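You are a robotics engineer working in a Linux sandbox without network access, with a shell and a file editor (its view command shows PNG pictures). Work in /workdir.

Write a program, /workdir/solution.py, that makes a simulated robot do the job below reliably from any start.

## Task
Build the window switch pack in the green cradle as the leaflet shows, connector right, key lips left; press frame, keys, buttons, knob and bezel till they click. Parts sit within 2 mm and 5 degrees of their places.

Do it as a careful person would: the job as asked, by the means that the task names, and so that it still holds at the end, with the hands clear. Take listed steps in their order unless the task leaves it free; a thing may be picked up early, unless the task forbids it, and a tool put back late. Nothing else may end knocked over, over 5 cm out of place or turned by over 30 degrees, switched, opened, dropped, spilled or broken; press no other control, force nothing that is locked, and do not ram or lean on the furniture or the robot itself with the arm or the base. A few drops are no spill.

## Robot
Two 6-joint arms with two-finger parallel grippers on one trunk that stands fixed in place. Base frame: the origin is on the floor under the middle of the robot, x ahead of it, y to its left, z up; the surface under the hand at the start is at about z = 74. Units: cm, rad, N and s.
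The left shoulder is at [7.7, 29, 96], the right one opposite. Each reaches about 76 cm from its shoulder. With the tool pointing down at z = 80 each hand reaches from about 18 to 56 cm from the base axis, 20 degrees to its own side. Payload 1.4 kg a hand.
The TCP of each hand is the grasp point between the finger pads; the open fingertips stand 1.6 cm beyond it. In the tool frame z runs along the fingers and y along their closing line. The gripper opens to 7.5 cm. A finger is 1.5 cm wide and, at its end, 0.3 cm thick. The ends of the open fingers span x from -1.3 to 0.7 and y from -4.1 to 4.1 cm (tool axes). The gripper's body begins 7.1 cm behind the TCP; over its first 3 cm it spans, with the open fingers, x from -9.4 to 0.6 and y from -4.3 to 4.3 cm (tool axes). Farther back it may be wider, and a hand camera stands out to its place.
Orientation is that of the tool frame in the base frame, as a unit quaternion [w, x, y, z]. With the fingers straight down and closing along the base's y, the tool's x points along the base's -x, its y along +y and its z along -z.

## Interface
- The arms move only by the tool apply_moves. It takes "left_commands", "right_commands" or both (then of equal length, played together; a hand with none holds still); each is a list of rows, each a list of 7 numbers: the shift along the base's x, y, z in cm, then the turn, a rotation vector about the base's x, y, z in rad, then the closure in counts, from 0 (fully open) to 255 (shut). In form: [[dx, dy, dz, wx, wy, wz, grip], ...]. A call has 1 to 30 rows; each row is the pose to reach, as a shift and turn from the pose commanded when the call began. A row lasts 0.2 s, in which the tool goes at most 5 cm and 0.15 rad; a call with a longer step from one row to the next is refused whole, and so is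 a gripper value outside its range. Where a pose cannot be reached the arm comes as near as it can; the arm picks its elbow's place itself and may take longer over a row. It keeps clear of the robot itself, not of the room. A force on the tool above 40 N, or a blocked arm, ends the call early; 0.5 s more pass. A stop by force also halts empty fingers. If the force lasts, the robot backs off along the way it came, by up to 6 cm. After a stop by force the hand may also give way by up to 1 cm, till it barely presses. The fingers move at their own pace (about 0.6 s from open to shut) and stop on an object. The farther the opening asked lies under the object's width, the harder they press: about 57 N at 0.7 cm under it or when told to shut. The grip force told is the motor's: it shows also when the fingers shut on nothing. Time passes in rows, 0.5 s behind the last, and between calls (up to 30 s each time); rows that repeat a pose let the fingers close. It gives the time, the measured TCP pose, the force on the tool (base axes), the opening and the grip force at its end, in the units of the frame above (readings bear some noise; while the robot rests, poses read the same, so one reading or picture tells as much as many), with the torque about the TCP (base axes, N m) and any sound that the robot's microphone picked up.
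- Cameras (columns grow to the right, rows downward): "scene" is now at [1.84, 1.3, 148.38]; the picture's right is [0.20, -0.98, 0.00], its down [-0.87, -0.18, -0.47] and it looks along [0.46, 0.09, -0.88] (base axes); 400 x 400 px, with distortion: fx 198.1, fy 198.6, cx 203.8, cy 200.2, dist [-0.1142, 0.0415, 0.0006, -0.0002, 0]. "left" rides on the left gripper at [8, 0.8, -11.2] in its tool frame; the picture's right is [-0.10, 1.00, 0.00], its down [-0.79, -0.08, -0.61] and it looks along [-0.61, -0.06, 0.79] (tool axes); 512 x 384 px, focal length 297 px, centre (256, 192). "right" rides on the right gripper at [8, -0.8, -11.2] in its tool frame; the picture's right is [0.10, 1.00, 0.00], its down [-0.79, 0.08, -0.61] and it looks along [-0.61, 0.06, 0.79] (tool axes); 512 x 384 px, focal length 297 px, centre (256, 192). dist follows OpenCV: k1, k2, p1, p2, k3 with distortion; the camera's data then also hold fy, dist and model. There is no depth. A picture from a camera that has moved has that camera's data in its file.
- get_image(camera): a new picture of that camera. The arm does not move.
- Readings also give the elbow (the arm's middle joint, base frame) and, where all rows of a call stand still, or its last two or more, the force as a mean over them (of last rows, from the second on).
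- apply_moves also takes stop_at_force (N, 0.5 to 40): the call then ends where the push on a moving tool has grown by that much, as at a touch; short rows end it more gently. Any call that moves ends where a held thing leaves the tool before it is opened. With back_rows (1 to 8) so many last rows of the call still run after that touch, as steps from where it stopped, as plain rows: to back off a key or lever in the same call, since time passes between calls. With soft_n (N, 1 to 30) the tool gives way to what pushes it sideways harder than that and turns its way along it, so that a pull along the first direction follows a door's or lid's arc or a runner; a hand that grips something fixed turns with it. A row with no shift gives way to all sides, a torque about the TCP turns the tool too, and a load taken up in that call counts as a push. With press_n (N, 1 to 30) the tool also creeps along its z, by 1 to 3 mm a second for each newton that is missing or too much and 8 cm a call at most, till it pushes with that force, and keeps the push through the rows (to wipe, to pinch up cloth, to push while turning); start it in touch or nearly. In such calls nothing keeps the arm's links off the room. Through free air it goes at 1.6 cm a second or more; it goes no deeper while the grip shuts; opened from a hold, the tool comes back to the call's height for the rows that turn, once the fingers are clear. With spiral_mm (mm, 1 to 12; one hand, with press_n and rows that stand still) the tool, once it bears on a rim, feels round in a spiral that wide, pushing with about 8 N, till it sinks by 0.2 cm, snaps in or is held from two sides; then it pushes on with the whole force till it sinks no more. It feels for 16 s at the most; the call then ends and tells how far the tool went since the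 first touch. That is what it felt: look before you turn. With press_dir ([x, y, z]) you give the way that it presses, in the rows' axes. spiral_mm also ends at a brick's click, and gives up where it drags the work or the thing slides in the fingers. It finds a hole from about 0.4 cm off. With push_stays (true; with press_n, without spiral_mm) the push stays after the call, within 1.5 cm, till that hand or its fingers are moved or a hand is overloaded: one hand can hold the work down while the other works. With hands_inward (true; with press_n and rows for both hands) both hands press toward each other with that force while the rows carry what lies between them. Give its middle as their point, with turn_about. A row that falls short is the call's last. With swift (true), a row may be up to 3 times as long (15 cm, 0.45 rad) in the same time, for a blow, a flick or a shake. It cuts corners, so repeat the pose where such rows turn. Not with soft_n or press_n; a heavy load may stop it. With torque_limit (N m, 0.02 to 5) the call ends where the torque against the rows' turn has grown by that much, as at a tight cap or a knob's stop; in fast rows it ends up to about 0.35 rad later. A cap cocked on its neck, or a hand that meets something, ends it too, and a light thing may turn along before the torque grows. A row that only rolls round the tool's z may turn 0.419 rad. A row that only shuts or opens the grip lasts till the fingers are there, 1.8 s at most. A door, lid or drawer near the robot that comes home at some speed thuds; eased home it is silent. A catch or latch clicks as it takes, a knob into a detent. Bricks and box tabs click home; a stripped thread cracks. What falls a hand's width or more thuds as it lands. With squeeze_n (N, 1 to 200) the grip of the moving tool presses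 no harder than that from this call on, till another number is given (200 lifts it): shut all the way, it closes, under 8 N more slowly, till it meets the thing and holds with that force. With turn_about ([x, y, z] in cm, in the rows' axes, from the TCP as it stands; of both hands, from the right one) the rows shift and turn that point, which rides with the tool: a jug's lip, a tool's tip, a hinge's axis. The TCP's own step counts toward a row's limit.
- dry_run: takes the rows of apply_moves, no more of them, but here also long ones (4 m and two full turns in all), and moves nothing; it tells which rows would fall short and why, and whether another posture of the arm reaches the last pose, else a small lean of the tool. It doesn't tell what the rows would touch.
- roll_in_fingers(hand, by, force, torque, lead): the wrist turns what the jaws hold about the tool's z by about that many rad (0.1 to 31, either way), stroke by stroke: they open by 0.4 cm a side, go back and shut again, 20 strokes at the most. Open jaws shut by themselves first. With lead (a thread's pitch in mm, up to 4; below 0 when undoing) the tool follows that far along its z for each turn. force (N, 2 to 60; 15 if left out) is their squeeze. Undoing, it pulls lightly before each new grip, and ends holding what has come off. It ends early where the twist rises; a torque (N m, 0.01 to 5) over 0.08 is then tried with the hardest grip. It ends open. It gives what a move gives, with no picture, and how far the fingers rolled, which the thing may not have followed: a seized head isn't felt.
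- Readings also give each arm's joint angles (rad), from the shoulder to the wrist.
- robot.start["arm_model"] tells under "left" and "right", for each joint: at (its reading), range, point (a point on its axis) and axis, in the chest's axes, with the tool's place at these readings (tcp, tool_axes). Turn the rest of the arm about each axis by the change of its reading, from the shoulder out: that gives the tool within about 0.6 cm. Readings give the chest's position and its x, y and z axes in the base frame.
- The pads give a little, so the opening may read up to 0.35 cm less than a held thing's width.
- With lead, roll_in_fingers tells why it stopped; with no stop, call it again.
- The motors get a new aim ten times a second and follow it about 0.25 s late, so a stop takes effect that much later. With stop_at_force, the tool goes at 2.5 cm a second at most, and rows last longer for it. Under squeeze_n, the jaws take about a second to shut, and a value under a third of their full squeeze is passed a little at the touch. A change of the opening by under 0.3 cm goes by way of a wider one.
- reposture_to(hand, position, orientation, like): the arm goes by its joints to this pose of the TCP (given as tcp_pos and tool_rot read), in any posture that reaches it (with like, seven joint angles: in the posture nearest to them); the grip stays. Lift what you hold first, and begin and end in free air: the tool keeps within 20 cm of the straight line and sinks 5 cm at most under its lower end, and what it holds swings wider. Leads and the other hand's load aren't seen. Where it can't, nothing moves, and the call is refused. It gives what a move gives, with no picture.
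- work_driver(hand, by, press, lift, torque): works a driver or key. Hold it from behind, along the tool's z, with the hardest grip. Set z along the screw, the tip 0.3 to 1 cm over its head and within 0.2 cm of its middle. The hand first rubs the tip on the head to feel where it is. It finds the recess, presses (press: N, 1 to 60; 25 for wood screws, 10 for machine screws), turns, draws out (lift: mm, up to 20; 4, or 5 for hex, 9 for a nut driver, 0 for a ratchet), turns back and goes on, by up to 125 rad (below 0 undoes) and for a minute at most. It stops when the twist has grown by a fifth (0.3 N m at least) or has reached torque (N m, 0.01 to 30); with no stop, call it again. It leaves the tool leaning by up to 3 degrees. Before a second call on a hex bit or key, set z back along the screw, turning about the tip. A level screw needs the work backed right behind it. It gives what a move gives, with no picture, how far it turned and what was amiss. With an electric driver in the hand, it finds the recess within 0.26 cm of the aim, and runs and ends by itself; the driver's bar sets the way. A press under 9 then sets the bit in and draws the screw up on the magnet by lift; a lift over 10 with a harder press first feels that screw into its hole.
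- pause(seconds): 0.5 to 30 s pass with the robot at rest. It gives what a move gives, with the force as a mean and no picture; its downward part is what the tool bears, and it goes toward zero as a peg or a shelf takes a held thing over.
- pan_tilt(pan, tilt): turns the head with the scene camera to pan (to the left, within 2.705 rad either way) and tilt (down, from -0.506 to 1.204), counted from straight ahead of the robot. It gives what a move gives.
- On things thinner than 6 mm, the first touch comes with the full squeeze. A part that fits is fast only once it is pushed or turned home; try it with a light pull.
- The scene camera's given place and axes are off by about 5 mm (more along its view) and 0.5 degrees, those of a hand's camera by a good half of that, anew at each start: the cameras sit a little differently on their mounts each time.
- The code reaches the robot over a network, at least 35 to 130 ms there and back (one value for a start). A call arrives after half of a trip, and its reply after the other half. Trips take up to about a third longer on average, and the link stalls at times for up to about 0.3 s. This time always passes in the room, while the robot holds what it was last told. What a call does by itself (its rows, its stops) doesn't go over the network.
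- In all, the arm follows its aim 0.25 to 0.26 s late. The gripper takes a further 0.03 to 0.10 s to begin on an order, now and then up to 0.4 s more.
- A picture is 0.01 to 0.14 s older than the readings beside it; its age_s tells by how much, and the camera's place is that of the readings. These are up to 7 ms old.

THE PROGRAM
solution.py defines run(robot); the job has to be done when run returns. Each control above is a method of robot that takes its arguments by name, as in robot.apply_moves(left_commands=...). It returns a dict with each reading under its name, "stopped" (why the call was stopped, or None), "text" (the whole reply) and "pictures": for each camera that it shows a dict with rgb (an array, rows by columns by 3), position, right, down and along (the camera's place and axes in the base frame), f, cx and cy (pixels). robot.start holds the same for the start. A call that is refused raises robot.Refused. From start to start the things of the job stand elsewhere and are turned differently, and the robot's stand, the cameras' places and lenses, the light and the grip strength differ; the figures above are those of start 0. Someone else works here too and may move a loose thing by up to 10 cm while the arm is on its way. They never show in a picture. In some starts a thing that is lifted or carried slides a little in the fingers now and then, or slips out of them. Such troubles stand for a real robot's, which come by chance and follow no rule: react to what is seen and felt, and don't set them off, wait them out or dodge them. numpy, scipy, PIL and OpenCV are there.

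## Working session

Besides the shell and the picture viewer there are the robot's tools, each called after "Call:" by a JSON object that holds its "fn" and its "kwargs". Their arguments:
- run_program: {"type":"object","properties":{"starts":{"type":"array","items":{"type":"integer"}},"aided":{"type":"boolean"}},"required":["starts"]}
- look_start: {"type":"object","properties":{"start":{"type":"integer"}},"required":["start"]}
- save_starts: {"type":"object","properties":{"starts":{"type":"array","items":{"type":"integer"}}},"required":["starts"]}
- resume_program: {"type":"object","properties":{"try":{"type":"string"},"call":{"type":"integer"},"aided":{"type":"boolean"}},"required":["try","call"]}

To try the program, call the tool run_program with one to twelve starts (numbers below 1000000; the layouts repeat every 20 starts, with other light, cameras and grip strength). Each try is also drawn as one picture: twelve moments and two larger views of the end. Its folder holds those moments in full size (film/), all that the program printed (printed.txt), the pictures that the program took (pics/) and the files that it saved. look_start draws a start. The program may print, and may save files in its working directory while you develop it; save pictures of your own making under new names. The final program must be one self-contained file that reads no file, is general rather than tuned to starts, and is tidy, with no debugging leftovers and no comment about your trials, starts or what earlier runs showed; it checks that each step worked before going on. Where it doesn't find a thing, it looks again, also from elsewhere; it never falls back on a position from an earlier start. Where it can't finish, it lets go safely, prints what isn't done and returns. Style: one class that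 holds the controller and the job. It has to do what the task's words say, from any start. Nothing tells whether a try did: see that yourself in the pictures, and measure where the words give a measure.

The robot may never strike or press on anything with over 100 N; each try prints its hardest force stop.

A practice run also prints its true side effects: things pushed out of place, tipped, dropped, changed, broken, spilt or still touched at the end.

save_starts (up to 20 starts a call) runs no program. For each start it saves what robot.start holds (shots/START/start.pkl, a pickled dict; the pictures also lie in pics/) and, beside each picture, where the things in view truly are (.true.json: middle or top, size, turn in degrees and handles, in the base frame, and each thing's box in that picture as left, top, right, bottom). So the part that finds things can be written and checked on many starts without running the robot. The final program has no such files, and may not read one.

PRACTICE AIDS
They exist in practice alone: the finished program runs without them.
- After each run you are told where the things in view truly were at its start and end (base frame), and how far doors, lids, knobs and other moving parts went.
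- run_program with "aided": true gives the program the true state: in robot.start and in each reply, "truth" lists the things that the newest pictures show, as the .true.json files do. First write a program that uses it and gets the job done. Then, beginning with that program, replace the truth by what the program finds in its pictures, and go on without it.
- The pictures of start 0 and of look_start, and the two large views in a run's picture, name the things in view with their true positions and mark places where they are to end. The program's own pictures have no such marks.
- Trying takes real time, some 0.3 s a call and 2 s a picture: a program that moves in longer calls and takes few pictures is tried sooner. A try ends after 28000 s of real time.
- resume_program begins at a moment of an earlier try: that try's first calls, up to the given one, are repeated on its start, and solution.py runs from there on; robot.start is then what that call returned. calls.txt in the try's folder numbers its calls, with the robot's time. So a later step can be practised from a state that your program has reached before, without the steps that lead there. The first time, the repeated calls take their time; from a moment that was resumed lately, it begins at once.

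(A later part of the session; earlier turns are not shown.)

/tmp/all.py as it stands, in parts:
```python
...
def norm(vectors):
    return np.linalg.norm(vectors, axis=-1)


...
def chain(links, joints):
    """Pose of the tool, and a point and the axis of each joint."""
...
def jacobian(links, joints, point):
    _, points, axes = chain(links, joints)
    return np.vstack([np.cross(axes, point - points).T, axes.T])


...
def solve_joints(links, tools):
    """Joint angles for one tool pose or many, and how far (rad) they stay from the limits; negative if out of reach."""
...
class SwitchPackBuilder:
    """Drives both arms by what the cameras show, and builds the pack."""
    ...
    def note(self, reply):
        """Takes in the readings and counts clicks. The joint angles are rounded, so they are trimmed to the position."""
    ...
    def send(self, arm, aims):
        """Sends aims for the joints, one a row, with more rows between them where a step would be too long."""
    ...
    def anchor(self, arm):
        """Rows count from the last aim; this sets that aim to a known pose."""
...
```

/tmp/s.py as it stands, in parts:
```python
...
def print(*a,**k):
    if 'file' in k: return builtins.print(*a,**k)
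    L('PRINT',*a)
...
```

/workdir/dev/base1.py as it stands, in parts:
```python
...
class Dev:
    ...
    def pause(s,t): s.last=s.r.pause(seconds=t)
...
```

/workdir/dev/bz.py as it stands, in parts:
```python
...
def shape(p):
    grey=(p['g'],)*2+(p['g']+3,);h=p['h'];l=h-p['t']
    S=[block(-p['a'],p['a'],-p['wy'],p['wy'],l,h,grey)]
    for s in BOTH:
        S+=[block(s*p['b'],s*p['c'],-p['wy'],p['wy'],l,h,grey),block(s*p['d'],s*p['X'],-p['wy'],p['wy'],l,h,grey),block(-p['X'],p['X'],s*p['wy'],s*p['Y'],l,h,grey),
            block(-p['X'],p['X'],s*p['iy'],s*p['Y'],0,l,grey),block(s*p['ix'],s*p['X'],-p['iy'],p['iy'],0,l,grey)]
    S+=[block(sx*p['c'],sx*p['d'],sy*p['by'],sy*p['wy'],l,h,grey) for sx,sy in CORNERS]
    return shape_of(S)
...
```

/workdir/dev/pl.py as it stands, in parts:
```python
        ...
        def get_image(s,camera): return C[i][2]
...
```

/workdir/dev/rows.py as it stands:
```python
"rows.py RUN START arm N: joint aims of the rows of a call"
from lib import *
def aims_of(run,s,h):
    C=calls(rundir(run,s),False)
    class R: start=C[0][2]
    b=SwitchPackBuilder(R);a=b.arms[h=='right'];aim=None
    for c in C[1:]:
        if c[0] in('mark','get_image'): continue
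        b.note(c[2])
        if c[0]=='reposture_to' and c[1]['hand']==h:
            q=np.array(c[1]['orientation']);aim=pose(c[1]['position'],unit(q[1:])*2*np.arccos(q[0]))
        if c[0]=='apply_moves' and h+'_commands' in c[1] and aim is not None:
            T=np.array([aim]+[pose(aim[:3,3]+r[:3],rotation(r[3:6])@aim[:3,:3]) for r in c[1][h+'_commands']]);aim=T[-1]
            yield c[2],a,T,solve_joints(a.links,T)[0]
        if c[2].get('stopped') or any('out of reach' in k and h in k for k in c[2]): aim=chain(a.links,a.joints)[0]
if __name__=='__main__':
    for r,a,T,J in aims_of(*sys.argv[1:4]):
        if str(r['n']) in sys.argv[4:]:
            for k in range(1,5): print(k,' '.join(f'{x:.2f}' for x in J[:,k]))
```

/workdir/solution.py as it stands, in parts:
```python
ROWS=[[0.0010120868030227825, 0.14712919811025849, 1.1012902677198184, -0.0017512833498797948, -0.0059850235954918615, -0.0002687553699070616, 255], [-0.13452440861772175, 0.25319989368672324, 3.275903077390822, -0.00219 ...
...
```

Call:
{"fn": "resume_program", "kwargs": {"try": "030_start93", "call": 603}}

```text
start 93: the program ran to its end; ended at 1082 s after 1 calls; force stops 0; side effects: wp blue is still touched; wp blue does not stay where it was left; picture: runs/031_start93/film.png
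truly, at the start (base frame, cm): dark grey housing middle [44.4, 26.0, 74.9], turned -47.0 degrees; green circuit board middle [36.7, 23.4, 75.4], turned -49.0 degrees; silicone key pad middle [31.9, 18.0, 75.5], turned -47.0 degrees; orange pusher middle [37.4, 0.6, 75.0], turned -66.0 degrees; orange pusher middle [49.7, 28.2, 75.0], turned 74.0 degrees; white guide frame middle [23.5, 11.2, 75.7], turned -45.0 degrees; silver window key middle [62.6, 1.1, 74.9], turned -59.0 degrees; silver window key middle [55.6, -12.6, 74.9], turned -45.0 degrees; black window key middle [67.3, -1.3, 74.9], turned -20.0 degrees; black window key middle [56.2, -6.2, 74.9], turned -45.0 degrees; red push button middle [41.3, 13.2, 74.7], turned 73.0 degrees; blue push button middle [64.6, 6.5, 74.7], turned -149.0 degrees; black mirror knob middle [40.1, -3.8, 75.0], turned -24.0 degrees; grey trim bezel middle [71.2, -13.7, 74.7], turned 11.0 degrees; grey tray middle [13.6, 38.4, 75.1], turned -45.0 degrees; leaflet middle [71.2, 25.4, 87.3], turned -47.0 degrees
truly, at the end (base frame, cm): dark grey housing middle [50.4, 7.6, 75.7], turned -45.0 degrees; green circuit board middle [49.9, 8.1, 75.5], turned -45.0 degrees; silicone key pad middle [49.8, 8.1, 75.8], turned -45.0 degrees; orange pusher middle [49.2, 10.4, 77.0], turned -135.0 degrees; orange pusher middle [47.5, 8.7, 77.0], turned -45.0 degrees; white guide frame middle [49.9, 8.1, 76.7], turned -45.0 degrees; silver window key middle [47.4, 8.8, 77.5], turned -46.0 degrees; silver window key middle [49.1, 10.5, 77.5], turned -44.0 degrees; black window key middle [50.4, 5.9, 77.5], turned -45.0 degrees; black window key middle [52.1, 7.6, 77.5], turned -45.0 degrees; red push button middle [44.9, 11.3, 77.5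], turned 45.0 degrees; black mirror knob middle [47.7, 12.1, 77.3], turned -116.0 degrees; grey trim bezel middle [71.2, -13.7, 74.7], turned 11.0 degrees; leaflet middle [71.2, 25.4, 87.3], turned -47.0 degrees; door middle [19.2, -82.9, 99.9], turned to 0.0 degrees (shut 0.0, open 100.0)
truly, parts that move: door turns from 0 (shut) to 100 (open) degrees: 0 at the start, 0 to 0 on the way, 0 at the end
[59.36, 13.54, 76.36] [21.13, -42.41, 100.92]
[55.11, 5.48, 80.31] [0.9, 0.2, 1.9] pop
```

```bash
cd /workdir/runs/031_start93; ls film | tr '\n' ' '; python3 -c "
import cv2,glob,numpy as np
f=sorted(glob.glob('film/*.png'));im=[cv2.imread(x) for x in f];print(im[0].shape)
im=[i for i in im if i.shape==im[0].shape][:12];h=im[0].shape[0]/400
c=[cv2.resize(i[int(110*h):int(270*h),int(110*h):int(270*h)],(330,330),interpolation=cv2.INTER_CUBIC) for i in im];c+=[0*c[0]]*(-len(c)%4)
cv2.imwrite('/tmp/m.png',np.vstack([np.hstack(c[i:i+4]) for i in range(0,len(c),4)]))"
```

```text
00_0s.png 01_46s.png 02_92s.png 03_136s.png 04_193s.png 05_276s.png 06_345s.png 07_480s.png 08_662s.png 09_819s.png 10_961s.png 11_1082s.png (400, 640, 3)
```

View /tmp/m.png

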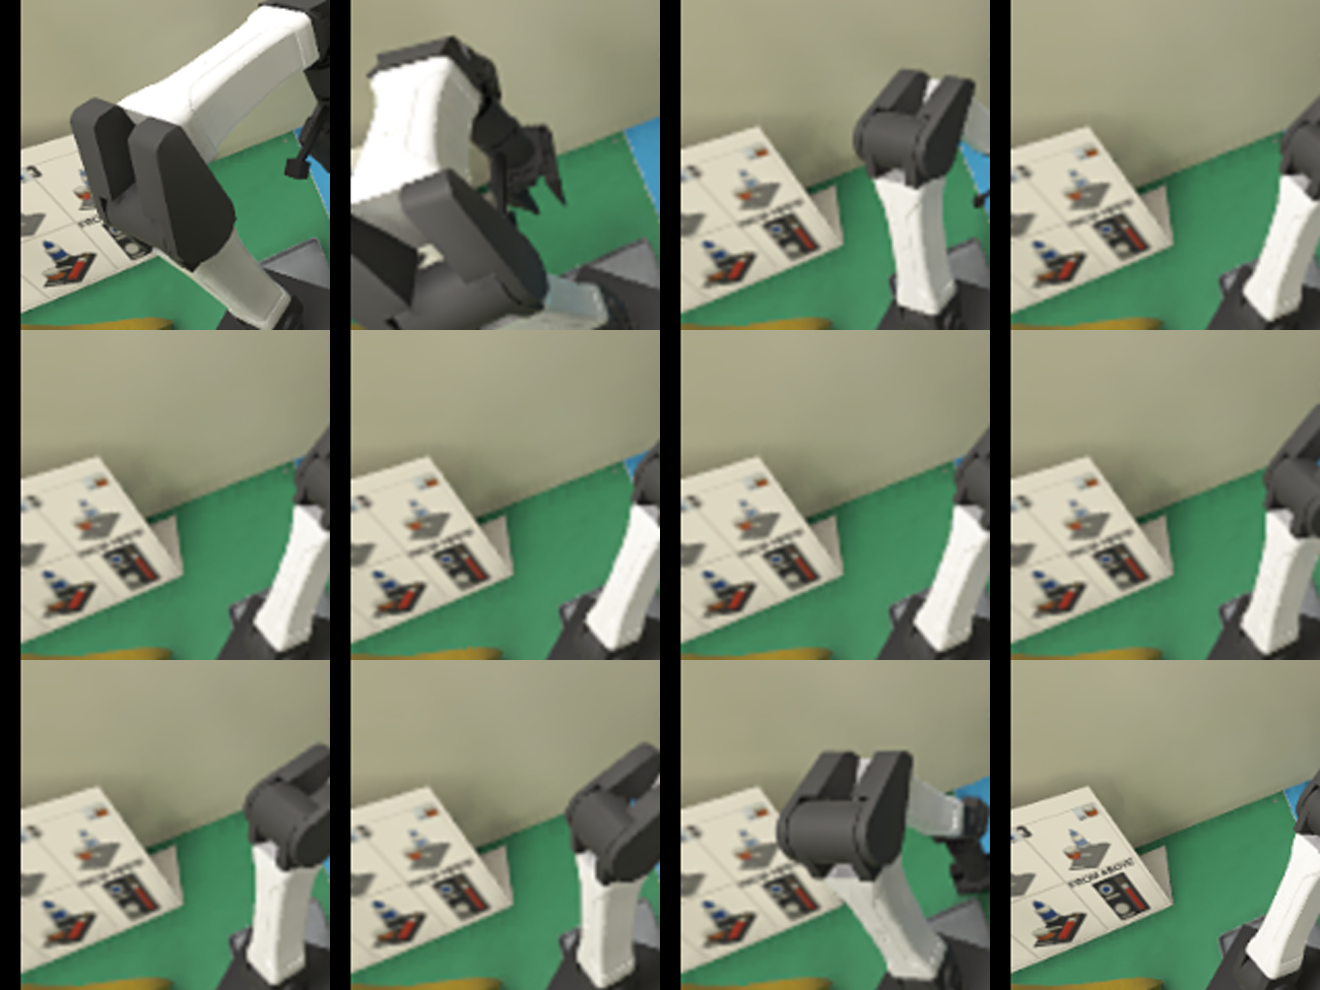

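```bash
cd /workdir/dev; python3 - <<'E'
rows=open('/workdir/solution.py').readline()
open('/workdir/dev/rows604.txt','w').write(rows)
open('/workdir/solution.py','w').write(rows+'''
import numpy as np
from scipy.spatial.transform import Rotation as Ro
def run(robot):
    last=np.zeros(7);i=0
    for k in (5,8,10,12,14,16,18,27):
        rows=[[*map(float,np.array(r[:3])-last[:3]),*map(float,(Ro.from_rotvec(r[3:6])*Ro.from_rotvec(last[3:6]).inv()).as_rotvec()),255] for r in ROWS[i:k]]
        last=np.array(ROWS[k-1]);i=k
        r=robot.apply_moves(left_commands=rows);robot.get_image(camera='left')
        print(k,r['left_tcp_pos'],r['left_ft_force'],r['left_joint angles'],r.get('heard'))
''')
E
```

```text
(no output)
```

Call:
{"fn": "resume_program", "kwargs": {"try": "030_start93", "call": 603}}

```text
start 93: the program ran to its end; ended at 1088 s after 16 calls; force stops 0; side effects: wp blue is still touched; wp green is still touched; picture: runs/032_start93/film.png
truly, at the start (base frame, cm): dark grey housing middle [44.4, 26.0, 74.9], turned -47.0 degrees; green circuit board middle [36.7, 23.4, 75.4], turned -49.0 degrees; silicone key pad middle [31.9, 18.0, 75.5], turned -47.0 degrees; orange pusher middle [37.4, 0.6, 75.0], turned -66.0 degrees; orange pusher middle [49.7, 28.2, 75.0], turned 74.0 degrees; white guide frame middle [23.5, 11.2, 75.7], turned -45.0 degrees; silver window key middle [62.6, 1.1, 74.9], turned -59.0 degrees; silver window key middle [55.6, -12.6, 74.9], turned -45.0 degrees; black window key middle [67.3, -1.3, 74.9], turned -20.0 degrees; black window key middle [56.2, -6.2, 74.9], turned -45.0 degrees; red push button middle [41.3, 13.2, 74.7], turned 73.0 degrees; blue push button middle [64.6,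 6.5, 74.7], turned -149.0 degrees; black mirror knob middle [40.1, -3.8, 75.0], turned -24.0 degrees; grey trim bezel middle [71.2, -13.7, 74.7], turned 11.0 degrees; grey tray middle [13.6, 38.4, 75.1], turned -45.0 degrees; leaflet middle [71.2, 25.4, 87.3], turned -47.0 degrees
truly, at the end (base frame, cm): dark grey housing middle [50.3, 7.6, 75.7], turned -45.0 degrees; white guide frame middle [49.9, 8.1, 76.7], turned -45.0 degrees; silver window key middle [47.4, 8.8, 77.5], turned -46.0 degrees; silver window key middle [49.1, 10.5, 77.5], turned -44.0 degrees; black window key middle [50.4, 5.8, 77.5], turned -45.0 degrees; black window key middle [52.1, 7.5, 77.5], turned -45.0 degrees; blue push button middle [53.7, 5.1, 77.8], turned 137.0 degrees; green push button middle [53.1, 3.1, 77.5], turned -135.0 degrees; grey trim bezel middle [71.2, -13.7, 74.7], turned 11.0 degrees; leaflet middle [71.2, 25.4, 87.3], turned -47.0 degrees; door middle [19.2, -82.9, 99.9], turned to 0.0 degrees (shut 0.0, open 100.0)
truly, parts that move: door turns from 0 (shut) to 100 (open) degrees: 0 at the start, 0 to 0 on the way, 0 at the end
5 [59.38, 13.66, 84.36] [6.9, -3.3, -0.4] [0.394, 1.213, 0.0, 0.499, 1.141, 2.086, 0.805] None
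8 [55.51, 14.7, 84.13] [4.5, -3.0, 0.2] [0.386, 0.935, 0.0, 1.028, 0.887, 1.998, 0.658] None
10 [51.98, 15.58, 82.46] [-4.5, 2.1, -0.1] [0.384, 0.819, 0.0, 1.302, 0.75, 1.939, 0.548] None
12 [48.07, 16.54, 81.12] [1.7, -0.7, -1.2] [0.384, 0.705, 0.0, 1.555, 0.618, 1.862, 0.372] None
14 [47.09, 15.1, 81.29] [3.9, -2.3, -1.1] [0.4, 0.641, 0.0, 1.662, 0.51, 1.754, 0.173] None
16 [48.04, 12.8, 81.18] [-3.8, 1.4, 0.7] [0.422, 0.66, 0.0, 1.641, 0.457, 1.66, -0.017] None
18 [50.34, 9.48, 81.12] [-3.8, 2.6, 0.6] [0.449, 0.744, 0.0, 1.504, 0.463, 1.56, -0.201] None
27 [53.83, 5.78, 78.04] [-0.8, 1.2, 2.3] [0.466, 0.929, 0.0, 1.312, 0.419, 1.464, -0.391] None
```

```bash
cd /workdir/dev; cat > t.py <<'E'
from rows import *
import glob
D=[]
for d in sorted(glob.glob('/workdir/runs/030_start*')):
    s=d.split('start')[1]
    for h in('left','right'):
        for r,a,T,J in aims_of('30',s,h):
            if len(J)>12 and norm(T[-1][:3,3]-T[0][:3,3])>7 and not r['stopped']: D.append((int(s),h=='right',r['n'],J[:,2].min(),J[-1,2],*(1e3*(J[-1]-a.joints))[1:4],r[h+'_tcp_pos'][2]-T[-1][2,3],T[-1][2,3]-T[-6][2,3]))
D=np.array(D);D=D[D[:,-1]<-.5];D=D[(D[:,0]!=93)|(D[:,2]<604)]
for s in np.unique(D[:,0]):
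    x=D[(D[:,0]==s)&(D[:,1]==0)];print(int(s),len(x),np.percentile(x[:,8],[0,10,50,90,100]).round(1))
print(D[np.argsort(D[:,8])[:8]].round(1))
E
python3 t.py
```

```text
67 28 [0.  0.2 0.7 1.5 1.8]
76 38 [-0.   0.5  1.   1.6  1.7]
77 37 [-0.   0.6  1.4  1.6  2. ]
78 39 [0.2 0.4 1.1 1.5 1.8]
79 40 [-0.4  0.4  0.9  1.6  1.7]
80 36 [-0.1  0.5  1.2  1.6  1.9]
82 37 [0.4 0.6 1.1 1.7 2. ]
87 29 [-0.1  0.2  0.6  1.3  1.8]
90 18 [0.6 0.7 1.  1.8 2.1]
91 36 [-0.9  0.5  1.1  1.7  2. ]
93 34 [-0.1  0.5  1.1  1.7  2. ]
95 40 [-0.2  0.5  1.2  1.7  2. ]
[[ 91.    0.  560.    0.7   1.4 -24.9   2.5  -4.8  -0.9  -1.1]
 [ 79.    0.  428.    1.1   2.  -15.7   4.    6.2  -0.4  -0.5]
 [ 78.    1.  367.    1.8   2.2  16.4 -19.2 -18.5  -0.3  -1.4]
 [ 77.    1.  129.    1.8   2.3  16.1 -17.4 -20.8  -0.3  -2. ]
 [ 77.    1.  181.    1.8   2.3  13.1 -15.4 -16.5  -0.3  -1.7]
 [ 79.    1.  715.    1.8   2.2  14.6 -18.8 -11.2  -0.3  -1.8]
 [ 78.    1.  659.    1.8   2.1  16.6 -19.5 -17.7  -0.3  -1.6]
 [ 77.    1.  100.    1.8   2.2  14.2 -15.1 -18.9  -0.3  -2. ]]
```

```bash
cd /workdir/dev; python3 - <<'E'
rows=open('rows604.txt').read()
open('/workdir/solution.py','w').write(rows+'''
import numpy as np
from scipy.spatial.transform import Rotation as Ro
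def run(robot):
    last=np.zeros(7)
    for ks in (range(1,15),[14]*5,range(13,4,-1),range(6,15),range(13,4,-1),[6,6,7,7,8,8,9,9,10,10,11,11,12,12,13,13,14,14]):
        rows=[[*map(float,np.array(r[:3])-last[:3]),*map(float,(Ro.from_rotvec(r[3:6])*Ro.from_rotvec(last[3:6]).inv()).as_rotvec()),255] for r in [ROWS[k-1] for k in ks]]
        last=np.array(ROWS[ks[-1]-1])
        r=robot.apply_moves(left_commands=rows)
        print(ks[-1],r['left_tcp_pos'],r['left_ft_force'],r['left_joint angles'][1:5],r.get('heard'),r['time'])
    open('text.txt','w').write(r['text'])
''')
E
```

```text
(no output)
```

Call:
{"fn": "resume_program", "kwargs": {"try": "030_start93", "call": 603}}

```text
start 93: the program ran to its end; ended at 1093 s after 6 calls; force stops 0; side effects: wp blue is still touched; picture: runs/033_start93/film.png
truly, at the start (base frame, cm): dark grey housing middle [44.4, 26.0, 74.9], turned -47.0 degrees; green circuit board middle [36.7, 23.4, 75.4], turned -49.0 degrees; silicone key pad middle [31.9, 18.0, 75.5], turned -47.0 degrees; orange pusher middle [37.4, 0.6, 75.0], turned -66.0 degrees; orange pusher middle [49.7, 28.2, 75.0], turned 74.0 degrees; white guide frame middle [23.5, 11.2, 75.7], turned -45.0 degrees; silver window key middle [62.6, 1.1, 74.9], turned -59.0 degrees; silver window key middle [55.6, -12.6, 74.9], turned -45.0 degrees; black window key middle [67.3, -1.3, 74.9], turned -20.0 degrees; black window key middle [56.2, -6.2, 74.9], turned -45.0 degrees; red push button middle [41.3, 13.2, 74.7], turned 73.0 degrees; blue push button middle [64.6, 6.5, 74.7], turned -149.0 degrees; black mirror knob middle [40.1, -3.8, 75.0], turned -24.0 degrees; grey trim bezel middle [71.2, -13.7, 74.7], turned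 11.0 degrees; grey tray middle [13.6, 38.4, 75.1], turned -45.0 degrees; leaflet middle [71.2, 25.4, 87.3], turned -47.0 degrees
truly, at the end (base frame, cm): dark grey housing middle [50.3, 7.6, 75.7], turned -45.0 degrees; white guide frame middle [49.9, 8.1, 76.7], turned -45.0 degrees; silver window key middle [47.4, 8.8, 77.5], turned -46.0 degrees; silver window key middle [49.1, 10.5, 77.5], turned -44.0 degrees; black window key middle [50.4, 5.9, 77.5], turned -45.0 degrees; black window key middle [52.1, 7.6, 77.5], turned -45.0 degrees; blue push button middle [48.3, 15.0, 81.6], turned 177.0 degrees; grey trim bezel middle [71.2, -13.7, 74.7], turned 11.0 degrees; leaflet middle [71.2, 25.4, 87.3], turned -47.0 degrees; door middle [19.2, -82.9, 99.9], turned to 0.0 degrees (shut 0.0, open 100.0); grey tray middle [13.6, 38.4, 75.1], turned -45.0 degrees
truly, parts that move: door turns from 0 (shut) to 100 (open) degrees: 0 at the start, 0 to 0 on the way, 0 at the end
14 [47.33, 15.17, 82.34] [-2.1, 1.4, -0.5] [0.602, 0.0, 1.679, 0.497] None 1079.4
14 [47.61, 15.09, 82.56] [-1.7, 0.7, -0.1] [0.602, 0.0, 1.672, 0.496] None 1081.2
5 [59.37, 14.77, 84.96] [-3.4, 2.2, 0.2] [1.176, 0.0, 0.543, 1.136] None 1083.7
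14 [47.57, 15.8, 81.68] [3.1, -1.1, -1.0] [0.63, 0.0, 1.66, 0.51] None 1086.1
5 [59.27, 14.79, 84.81] [-2.6, 2.7, -0.6] [1.187, 0.0, 0.529, 1.15] None 1088.5
14 [47.96, 15.5, 82.13] [3.4, -1.2, -1.1] [0.625, 0.0, 1.653, 0.504] None 1092.8
```

```bash
cd /workdir/dev; cat > t.py <<'E'
from rows import *
for r,a,T,J in aims_of('30','93','left'):
    if 595<=r['n']<=612: print(r['n'],T[-1][:3,3].round(1),r['left_tcp_pos'],r['left_ft_force'],(1e3*(J[-1]-a.joints)).round()[1:4],[k[:60]+str(r[k])[:150] for k in r if 'allow' in k])
E
python3 t.py
```

```text
595 [58.9 13.3 77.1] [59.11, 13.04, 78.32] [0.3, -0.2, 0.8] [ 13.  22. -21.] ["left joints allow a turn about the tool's z of[0.175, -1.222]"]
597 [60.  13.5 76.3] [60.33, 13.07, 77.51] [-0.9, -0.7, 0.3] [17.  8. -8.] ["left joints allow a turn about the tool's z of[0.175, -1.222]"]
598 [59.4 13.7 74.3] [59.67, 13.36, 75.76] [-3.2, 1.2, 1.4] [ 19.  13. -17.] ["left joints allow a turn about the tool's z of[0.175, -1.222]"]
599 [60.2 13.3 75.8] [59.83, 13.25, 75.37] [-5.3, 2.4, -0.2] [-11.   5. -10.] ["left joints allow a turn about the tool's z of[0.175, -1.222]"]
600 [60.2 13.5 75.5] [60.16, 13.13, 75.55] [-1.4, 0.6, 0.7] [-0.  5. -2.] ["left joints allow a turn about the tool's z of[0.175, -1.222]"]
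601 [60.  13.3 75. ] [60.08, 13.15, 75.53] [-3.4, 1.9, 0.2] [ 18. -14.   6.] ["left joints allow a turn about the tool's z of[0.175, -1.222]"]
603 [60.2 13.7 78.7] [59.36, 13.58, 76.36] [-0.6, -1.0, -2.0] [-15. -57.  37.] ["left joints allow a turn about the tool's z of[0.175, -1.222]"]
604 [54.5  5.3 78.8] [47.84, 11.53, 79.68] [-14.4, 11.6, 15.3] [  64.  -24. -375.] ["left joints allow a turn about the tool's z of[1.571, -2.443]"]
608 [51.8  7.7 78.6] [47.77, 11.59, 79.61] [-13.2, 10.1, 8.8] [  43.  -24. -215.] ["left joints allow a turn about the tool's z of[1.571, -2.443]"]
609 [55.7  4.2 78.3] [47.98, 11.45, 79.59] [-20.0, 15.8, 19.1] [  77.  -28. -438.] ["left joints allow a turn about the tool's z of[1.571, -2.443]"]
610 [47.9 10.1 79.6] [47.61, 11.74, 79.73] [-0.3, 3.7, 2.6] [  4.  -2. -40.] ["left joints allow a turn about the tool's z of[1.571, -2.443]"]
611 [47.5 10.3 79.7] [47.61, 11.75, 79.75] [-0.5, 2.8, 2.0] [  0.   0. -22.] ["left joints allow a turn about the tool's z of[1.571, -2.618]"]
612 [47.5 10.3 79.7] [47.6, 11.74, 79.78] [0.3, 2.4, 2.5] [  1.  -1. -20.] ["left joints allow a turn about the tool's z of[1.571, -2.618]"]
```

```bash
cd /workdir/dev; cat > t.py <<'E'
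from rows import *
X=[]
for r,a,T,J in aims_of('30','93','left'):
    Jm=jacobian(a.links,a.joints,np.array(r['left_tcp_pos']));w=-np.linalg.solve(Jm.T,STIFFNESS*(J[-1]-a.joints))
    if r['n']<590: X.append(np.r_[w[:3],r['left_ft_force']])
    if 595<=r['n']<=612: print(r['n'],w[:3].round(1),r['left_ft_force'],(w[3:]/100).round(2),r['left_torque'])
    if r['n']==604: J4=J;aa=a
X=np.array(X);print([np.polyfit(X[:,i],X[:,i+3],1).round(2) for i in range(3)],[np.corrcoef(X[:,i],X[:,i+3])[0,1].round(2) for i in range(3)])
for k,F,q in [(5,[6.9,-3.3,-.4],[0.394,1.213,0.499,1.141,2.086,0.805]),(8,[4.5,-3,.2],[0.386,0.935,1.028,0.887,1.998,0.658]),(10,[-4.5,2.1,-.1],[0.384,0.819,1.302,0.75,1.939,0.548]),(12,[1.7,-.7,-1.2],[0.384,0.705,1.555,0.618,1.862,0.372]),(14,[3.9,-2.3,-1.1],[0.4,0.641,1.662,0.51,1.754,0.173]),(18,[-3.8,2.6,.6],[0.449,0.744,1.504,0.463,1.56,-0.201])]:
    q=np.array(q);Jm=jacobian(aa.links,q,chain(aa.links,q)[0][:3,3]);print(k,F,(-np.linalg.solve(Jm.T,STIFFNESS*(J4[k]-q)))[:3].round(1),(1e3*(J4[k]-q)).round())
E
python3 t.py
```

```text
595 [ 25.7 -13.8   5.7] [0.3, -0.2, 0.8] [2.51 6.73 2.98] [-0.03, 0.06, -0.08]
597 [-0.1 -1.9  2.9] [-0.9, -0.7, 0.3] [0.34 0.22 0.32] [0.05, 0.0, 0.04]
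598 [ 7.8 -5.8  4. ] [-3.2, 1.2, 1.4] [1.12 2.26 1.18] [0.07, 0.01, 0.03]
599 [ 19.9 -10.9  -0.2] [-5.3, 2.4, -0.2] [2.28 4.88 2.16] [-0.01, -0.04, -0.01]
600 [ 8.8 -5.1  0.6] [-1.4, 0.6, 0.7] [0.88 2.25 1.02] [-0.07, -0.02, 0.02]
601 [-41.9  21.   -0. ] [-3.4, 1.9, 0.2] [ -4.28 -10.13  -4.41] [0.0, -0.01, 0.01]
603 [-77.7  39.1  -9.6] [-0.6, -1.0, -2.0] [ -7.77 -19.53  -8.43] [-0.05, -0.04, 0.04]
604 [-18.8  13.3  15.9] [-14.4, 11.6, 15.3] [-0.57 -1.74  0.03] [0.07, 0.03, 0.0]
608 [-18.3  11.8   8.7] [-13.2, 10.1, 8.8] [-1.31 -2.88  0.12] [-0.04, -0.06, -0.02]
609 [-23.3  16.8  18.5] [-20.0, 15.8, 19.1] [-1.12 -2.41 -0.07] [-0.11, -0.06, -0.1]
610 [0.  2.9 1.3] [-0.3, 3.7, 2.6] [-0.02  0.11  0.03] [0.0, -0.02, -0.02]
611 [1.8 2.3 0.7] [-0.5, 2.8, 2.0] [0.01 0.41 0.04] [-0.08, -0.03, 0.07]
612 [1.  2.7 0.6] [0.3, 2.4, 2.5] [-0.12  0.2   0.08] [-0.06, -0.04, 0.0]
[array([ 0.21, -0.13]), array([0.23, 0.09]), array([0.48, 0.18])] [np.float64(0.67), np.float64(0.64), np.float64(0.82)]
5 [6.9, -3.3, -0.4] [101.  -52.4  20. ] [ -7. -41.  28.   5.   8.  -7.]
8 [4.5, -3, 0.2] [ 23.1 -13.7   3.5] [ -9. -23.  20. -30. -19. -22.]
10 [-4.5, 2.1, -0.1] [-8.4  0.9 -7. ] [-13. -29. -31. -16. -20. -18.]
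12 [1.7, -0.7, -1.2] [ 11.5 -11.2  -9.4] [-20. -69. -12. -41. -62. -49.]
14 [3.9, -2.3, -1.1] [  9.3  -9.1 -10.3] [-15. -65. -13. -16. -69. -47.]
18 [-3.8, 2.6, 0.6] [-42.3  13.3  -8.7] [-27.  10. -77.  48. -91. -42.]
```

```bash
cd /workdir/dev; cat > t.py <<'E'
from rows import *
for r,a,T,J in aims_of('30','93','left'):
    if r['n']==604: open('e16.py','w').write(f"J=np.array({J.round(4).tolist()})\n"+'''
def run(robot):
    np.set_printoptions(suppress=True,linewidth=200)
    b=SwitchPackBuilder(robot);a,o=b.arms;J[:,1]-=.35;J[:,0]-=.35
    b.anchor(o);b.send(o,[solve_joints(o.links,o.folded)[0]]);b.anchor(a)
    def go(tag,aims):
        b.send(a,list(aims));e=(1e3*(a.aim-a.joints)).round();b.note(robot.pause(seconds=1));print(tag,e,(1e3*(a.aim-a.joints)).round(),round(b.reply['left_tcp_pos'][2]-chain(a.links,a.aim)[0][2,3],1))
    go(0,[J[0]]*3);i=1
    for k in (5,8,10,12,14,16,18,27): go(k,J[i:k+1]);i=k+1
    go(0,J[::-1]);go(14,J[:15]);go(0,J[14::-1]);go(17,J[:18])
''')
E
python3 t.py; cat src/*.py e16.py > ../solution.py
```

```text
(no output)
```

Call:
{"fn": "run_program", "kwargs": {"starts": [93], "aided": true}}

```text
start 93: the program ran to its end; ended at 56 s after 29 calls; force stops 0; side effects: none; picture: runs/034_start93/film.png
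truly, at the start (base frame, cm): dark grey housing middle [44.4, 26.0, 74.9], turned -47.0 degrees; green circuit board middle [36.7, 23.4, 75.4], turned -49.0 degrees; silicone key pad middle [31.9, 18.0, 75.5], turned -47.0 degrees; orange pusher middle [37.4, 0.6, 75.0], turned -66.0 degrees; orange pusher middle [49.7, 28.2, 75.0], turned 74.0 degrees; white guide frame middle [23.5, 11.2, 75.7], turned -45.0 degrees; silver window key middle [62.6, 1.1, 74.9], turned -59.0 degrees; silver window key middle [55.6, -12.6, 74.9], turned -45.0 degrees; black window key middle [67.3, -1.3, 74.9], turned -20.0 degrees; black window key middle [56.2, -6.2, 74.9], turned -45.0 degrees; red push button middle [41.3, 13.2, 74.7], turned 73.0 degrees; blue push button middle [64.6, 6.5, 74.7], turned -149.0 degrees; black mirror knob middle [40.1, -3.8, 75.0], turned -24.0 degrees; grey trim bezel middle [71.2, -13.7, 74.7], turned 11.0 degrees; grey tray middle [13.6, 38.4, 75.1], turned -45.0 degrees; leaflet middle [71.2, 25.4, 87.3], turned -47.0 degrees
truly, at the end (base frame, cm): dark grey housing middle [44.4, 26.0, 74.9], turned -47.0 degrees; green circuit board middle [36.7, 23.4, 75.4], turned -49.0 degrees; silicone key pad middle [31.9, 18.0, 75.5], turned -47.0 degrees; orange pusher middle [61.7, 11.3, 75.0], turned 80.0 degrees; orange pusher middle [37.4, 0.6, 75.0], turned -66.0 degrees; orange pusher middle [49.7, 28.2, 75.0], turned 74.0 degrees; white guide frame middle [23.5, 11.2, 75.7], turned -45.0 degrees; silver window key middle [62.6, 1.1, 74.9], turned -59.0 degrees; silver window key middle [55.6, -12.6, 74.9], turned -45.0 degrees; black window key middle [67.3, -1.3, 74.9], turned -20.0 degrees; black window key middle [56.2, -6.2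, 74.9], turned -45.0 degrees; red push button middle [41.3, 13.2, 74.7], turned 73.0 degrees; blue push button middle [64.6, 6.5, 74.7], turned -149.0 degrees; black mirror knob middle [40.1, -3.8, 75.0], turned -24.0 degrees; grey trim bezel middle [71.2, -13.7, 74.7], turned 11.0 degrees; leaflet middle [71.2, 25.4, 87.3], turned -47.0 degrees
0 [-10.   8.  12. -16.  13.  10.] [ -9.   8.   5. -14.  11.  10.] 0.4
5 [-10. -16. -26.  21.   8.   6.] [-10. -15. -35.  19.   8.   4.] -1.8
8 [ -8.  -9.  -9. -22. -18. -19.] [ -6.  23. -34.  19.  -9.  -7.] 0.2
10 [ -8. -32.  18. -37. -20. -23.] [ -7. -23.  14. -18. -10.  -9.] -0.8
12 [-11. -21.  16. -33. -26. -31.] [-10. -21.  15. -19. -15. -12.] -0.6
14 [  7. -18.  10. -22. -22. -31.] [  6. -18.   9. -14. -10. -12.] -0.6
16 [  6.  14. -29. -13. -19. -28.] [  5.  14. -24.  -8. -11. -12.] -0.4
18 [  2.  26. -35.  27. -20. -21.] [  2.  20. -26.  18. -15.  -9.] 0.2
27 [  4.  25.   8. -16. -14.  -6.] [  4.  25.   8. -16. -14.  -6.] 1.4
0 [  6.  18.   5. -23.  15.   8.] [  6.  18.   7. -11.  15.   8.] 1.1
14 [  6. -22.  -3. -19. -24. -31.] [  5. -21. -20.  -7. -10.  -8.] -1.8
0 [  9.   3.  26. -40.  17.  12.] [  9.   7.  25. -20.  17.  12.] 1.0
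17 [  5.  19. -24.  -6. -24. -30.] [  5.  16. -14.  -6. -14.  -9.] 0.1
```

```bash
cd /workdir/dev; ls; wc -l src/*.py; cat ed.py; cat chk.py
```

```text
aims.py
bak
base0.py
base1.py
bundle.py
bz.py
chk.py
e1.py
e10.py
e11.py
e12.py
e13.py
e14.py
e15.py
e16.py
e2.py
e3.py
e4.py
e5.py
e6.py
e7.py
e8.py
e9.py
ed.py
endchk.py
fac.py
fake.py
fal.py
film.py
fing.py
fo.py
fr.py
fr2.py
held.py
inj.sh
k1.pkl
k1.py
k10.py
k11.py
k12.py
k13.py
k2.py
k3.py
k4.pkl
k4.py
k5.pkl
k5.py
k5a.pkl
k6.py
k7.py
k8.py
k9.py
kin0.py
l.sh
lg.py
lib.py
m1.py
m2.py
m3.py
m4.py
meas.py
models.py
mont.py
obs.pkl
oor.py
pl.py
pt.py
rect0.py
replay.py
rows.py
rows604.txt
s2.sh
show.py
slips.py
sm.sh
sma.py
src
t.py
t1.py
t2.py
tap.py
tr.py
truths.pkl
truths.py
   151 src/a_geo.py
   211 src/b_shapes.py
   194 src/c_vis.py
   269 src/d_find.py
   185 src/e_kin.py
   291 src/f_move.py
   487 src/g_see.py
   134 src/h_plan.py
   501 src/i_job.py
  2423 total
"tiny source editing helpers: put(file,text) replaces top-level defs / methods by name; sub(file,a,b)"
import re,glob
def path(f): return glob.glob(f'/workdir/dev/src/{f}*.py')[0] if len(f)==1 else f
def span(s,name,ind):
    m=re.search(rf'^{ind}def {name}\(',s,re.M)
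    if not m: return None
    e=re.search(rf'\n\n+(?= {{0,{len(ind)}}}\S)',s[m.start():])
    return m.start(),(m.start()+e.start() if e else len(s.rstrip('\n')))
def put(f,text):
    p=path(f);s=open(p).read();text=text.strip('\n');ind=re.match(' *',text).group();last=None
    for d in re.split(rf'\n\n+(?={ind}def )',text):
        name=re.match(r' *def (\w+)',d).group(1);sp=span(s,name,ind);gap='\n\n' if ind else '\n\n\n'
        if sp: s=s[:sp[0]]+d+s[sp[1]:]
        elif last: e=span(s,last,ind)[1]; s=s[:e]+gap+d+s[e:]
        else: s=s.rstrip('\n')+gap+d+'\n'
        last=name
    open(p,'w').write(s)
def drop(f,*names):
    p=path(f);s=open(p).read()
    for n in names:
        a,b=span(s,n,'') or span(s,n,'    '); s=s[:a].rstrip('\n')+s[b:]
    open(p,'w').write(s)
def sub(f,a,b):
    p=path(f);s=open(p).read();assert s.count(a)==1,(a,s.count(a));open(p,'w').write(s.replace(a,b))
"static check: undefined names, unknown self attributes, harness signatures"
import ast,builtins,sys,symtable
src=open(sys.argv[1] if len(sys.argv)>1 else '/workdir/solution.py').read();tree=ast.parse(src)
top=symtable.symtable(src,'s','exec');known={s.get_name() for s in top.get_symbols() if s.is_assigned() or s.is_imported() or s.is_namespace()}|set(dir(builtins));used=set()
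def walk(t):
    for s in t.get_symbols():
        if s.is_global() and s.is_referenced():
            used.add(s.get_name())
            if s.get_name() not in known: print('undefined',s.get_name(),'in',t.get_name())
    for c in t.get_children(): walk(c)
walk(top)
cls={c.name:c for c in tree.body if isinstance(c,ast.ClassDef)};M={f.name:f for f in cls['SwitchPackBuilder'].body if isinstance(f,ast.FunctionDef)}
stored={n.attr for n in ast.walk(tree) if isinstance(n,ast.Attribute) and isinstance(n.ctx,ast.Store)};called=set()
F={f.name:f for f in tree.body if isinstance(f,ast.FunctionDef)}
def arity(f,c,k):
    if any(isinstance(a,ast.Starred) for a in c.args) or f.args.vararg: return
    n=len(c.args)+k;hi=len(f.args.args);lo=hi-len(f.args.defaults)
    if n>hi or n+len(c.keywords)<lo or (not f.args.kwarg and any(x.arg and x.arg not in [a.arg for a in f.args.args] for x in c.keywords)): print('arity',f.name,c.lineno)
for n in ast.walk(tree):
    if isinstance(n,ast.Attribute) and isinstance(n.value,ast.Name) and n.value.id=='self':
        called.add(n.attr)
        if n.attr not in M and n.attr not in stored: print('unknown attr',n.attr,n.lineno)
    if isinstance(n,ast.Call) and isinstance(n.func,ast.Attribute) and getattr(n.func.value,'id','')=='self' and n.func.attr in M: arity(M[n.func.attr],n,1)
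    if isinstance(n,ast.Call) and isinstance(n.func,ast.Name) and n.func.id in F: arity(F[n.func.id],n,0)
for c in cls.values():
    for f in c.body:
        if c.name.startswith('Dev') and isinstance(f,ast.FunctionDef):
            if f.name in M and not f.args.vararg and len(f.args.args)!=len(M[f.name].args.args): print('harness',f.name)
names={n.id for n in ast.walk(tree) if isinstance(n,ast.Name) and isinstance(n.ctx,ast.Load)}
print('unused:',sorted((known-set(dir(builtins)))-names),sorted(set(M)-called))
```

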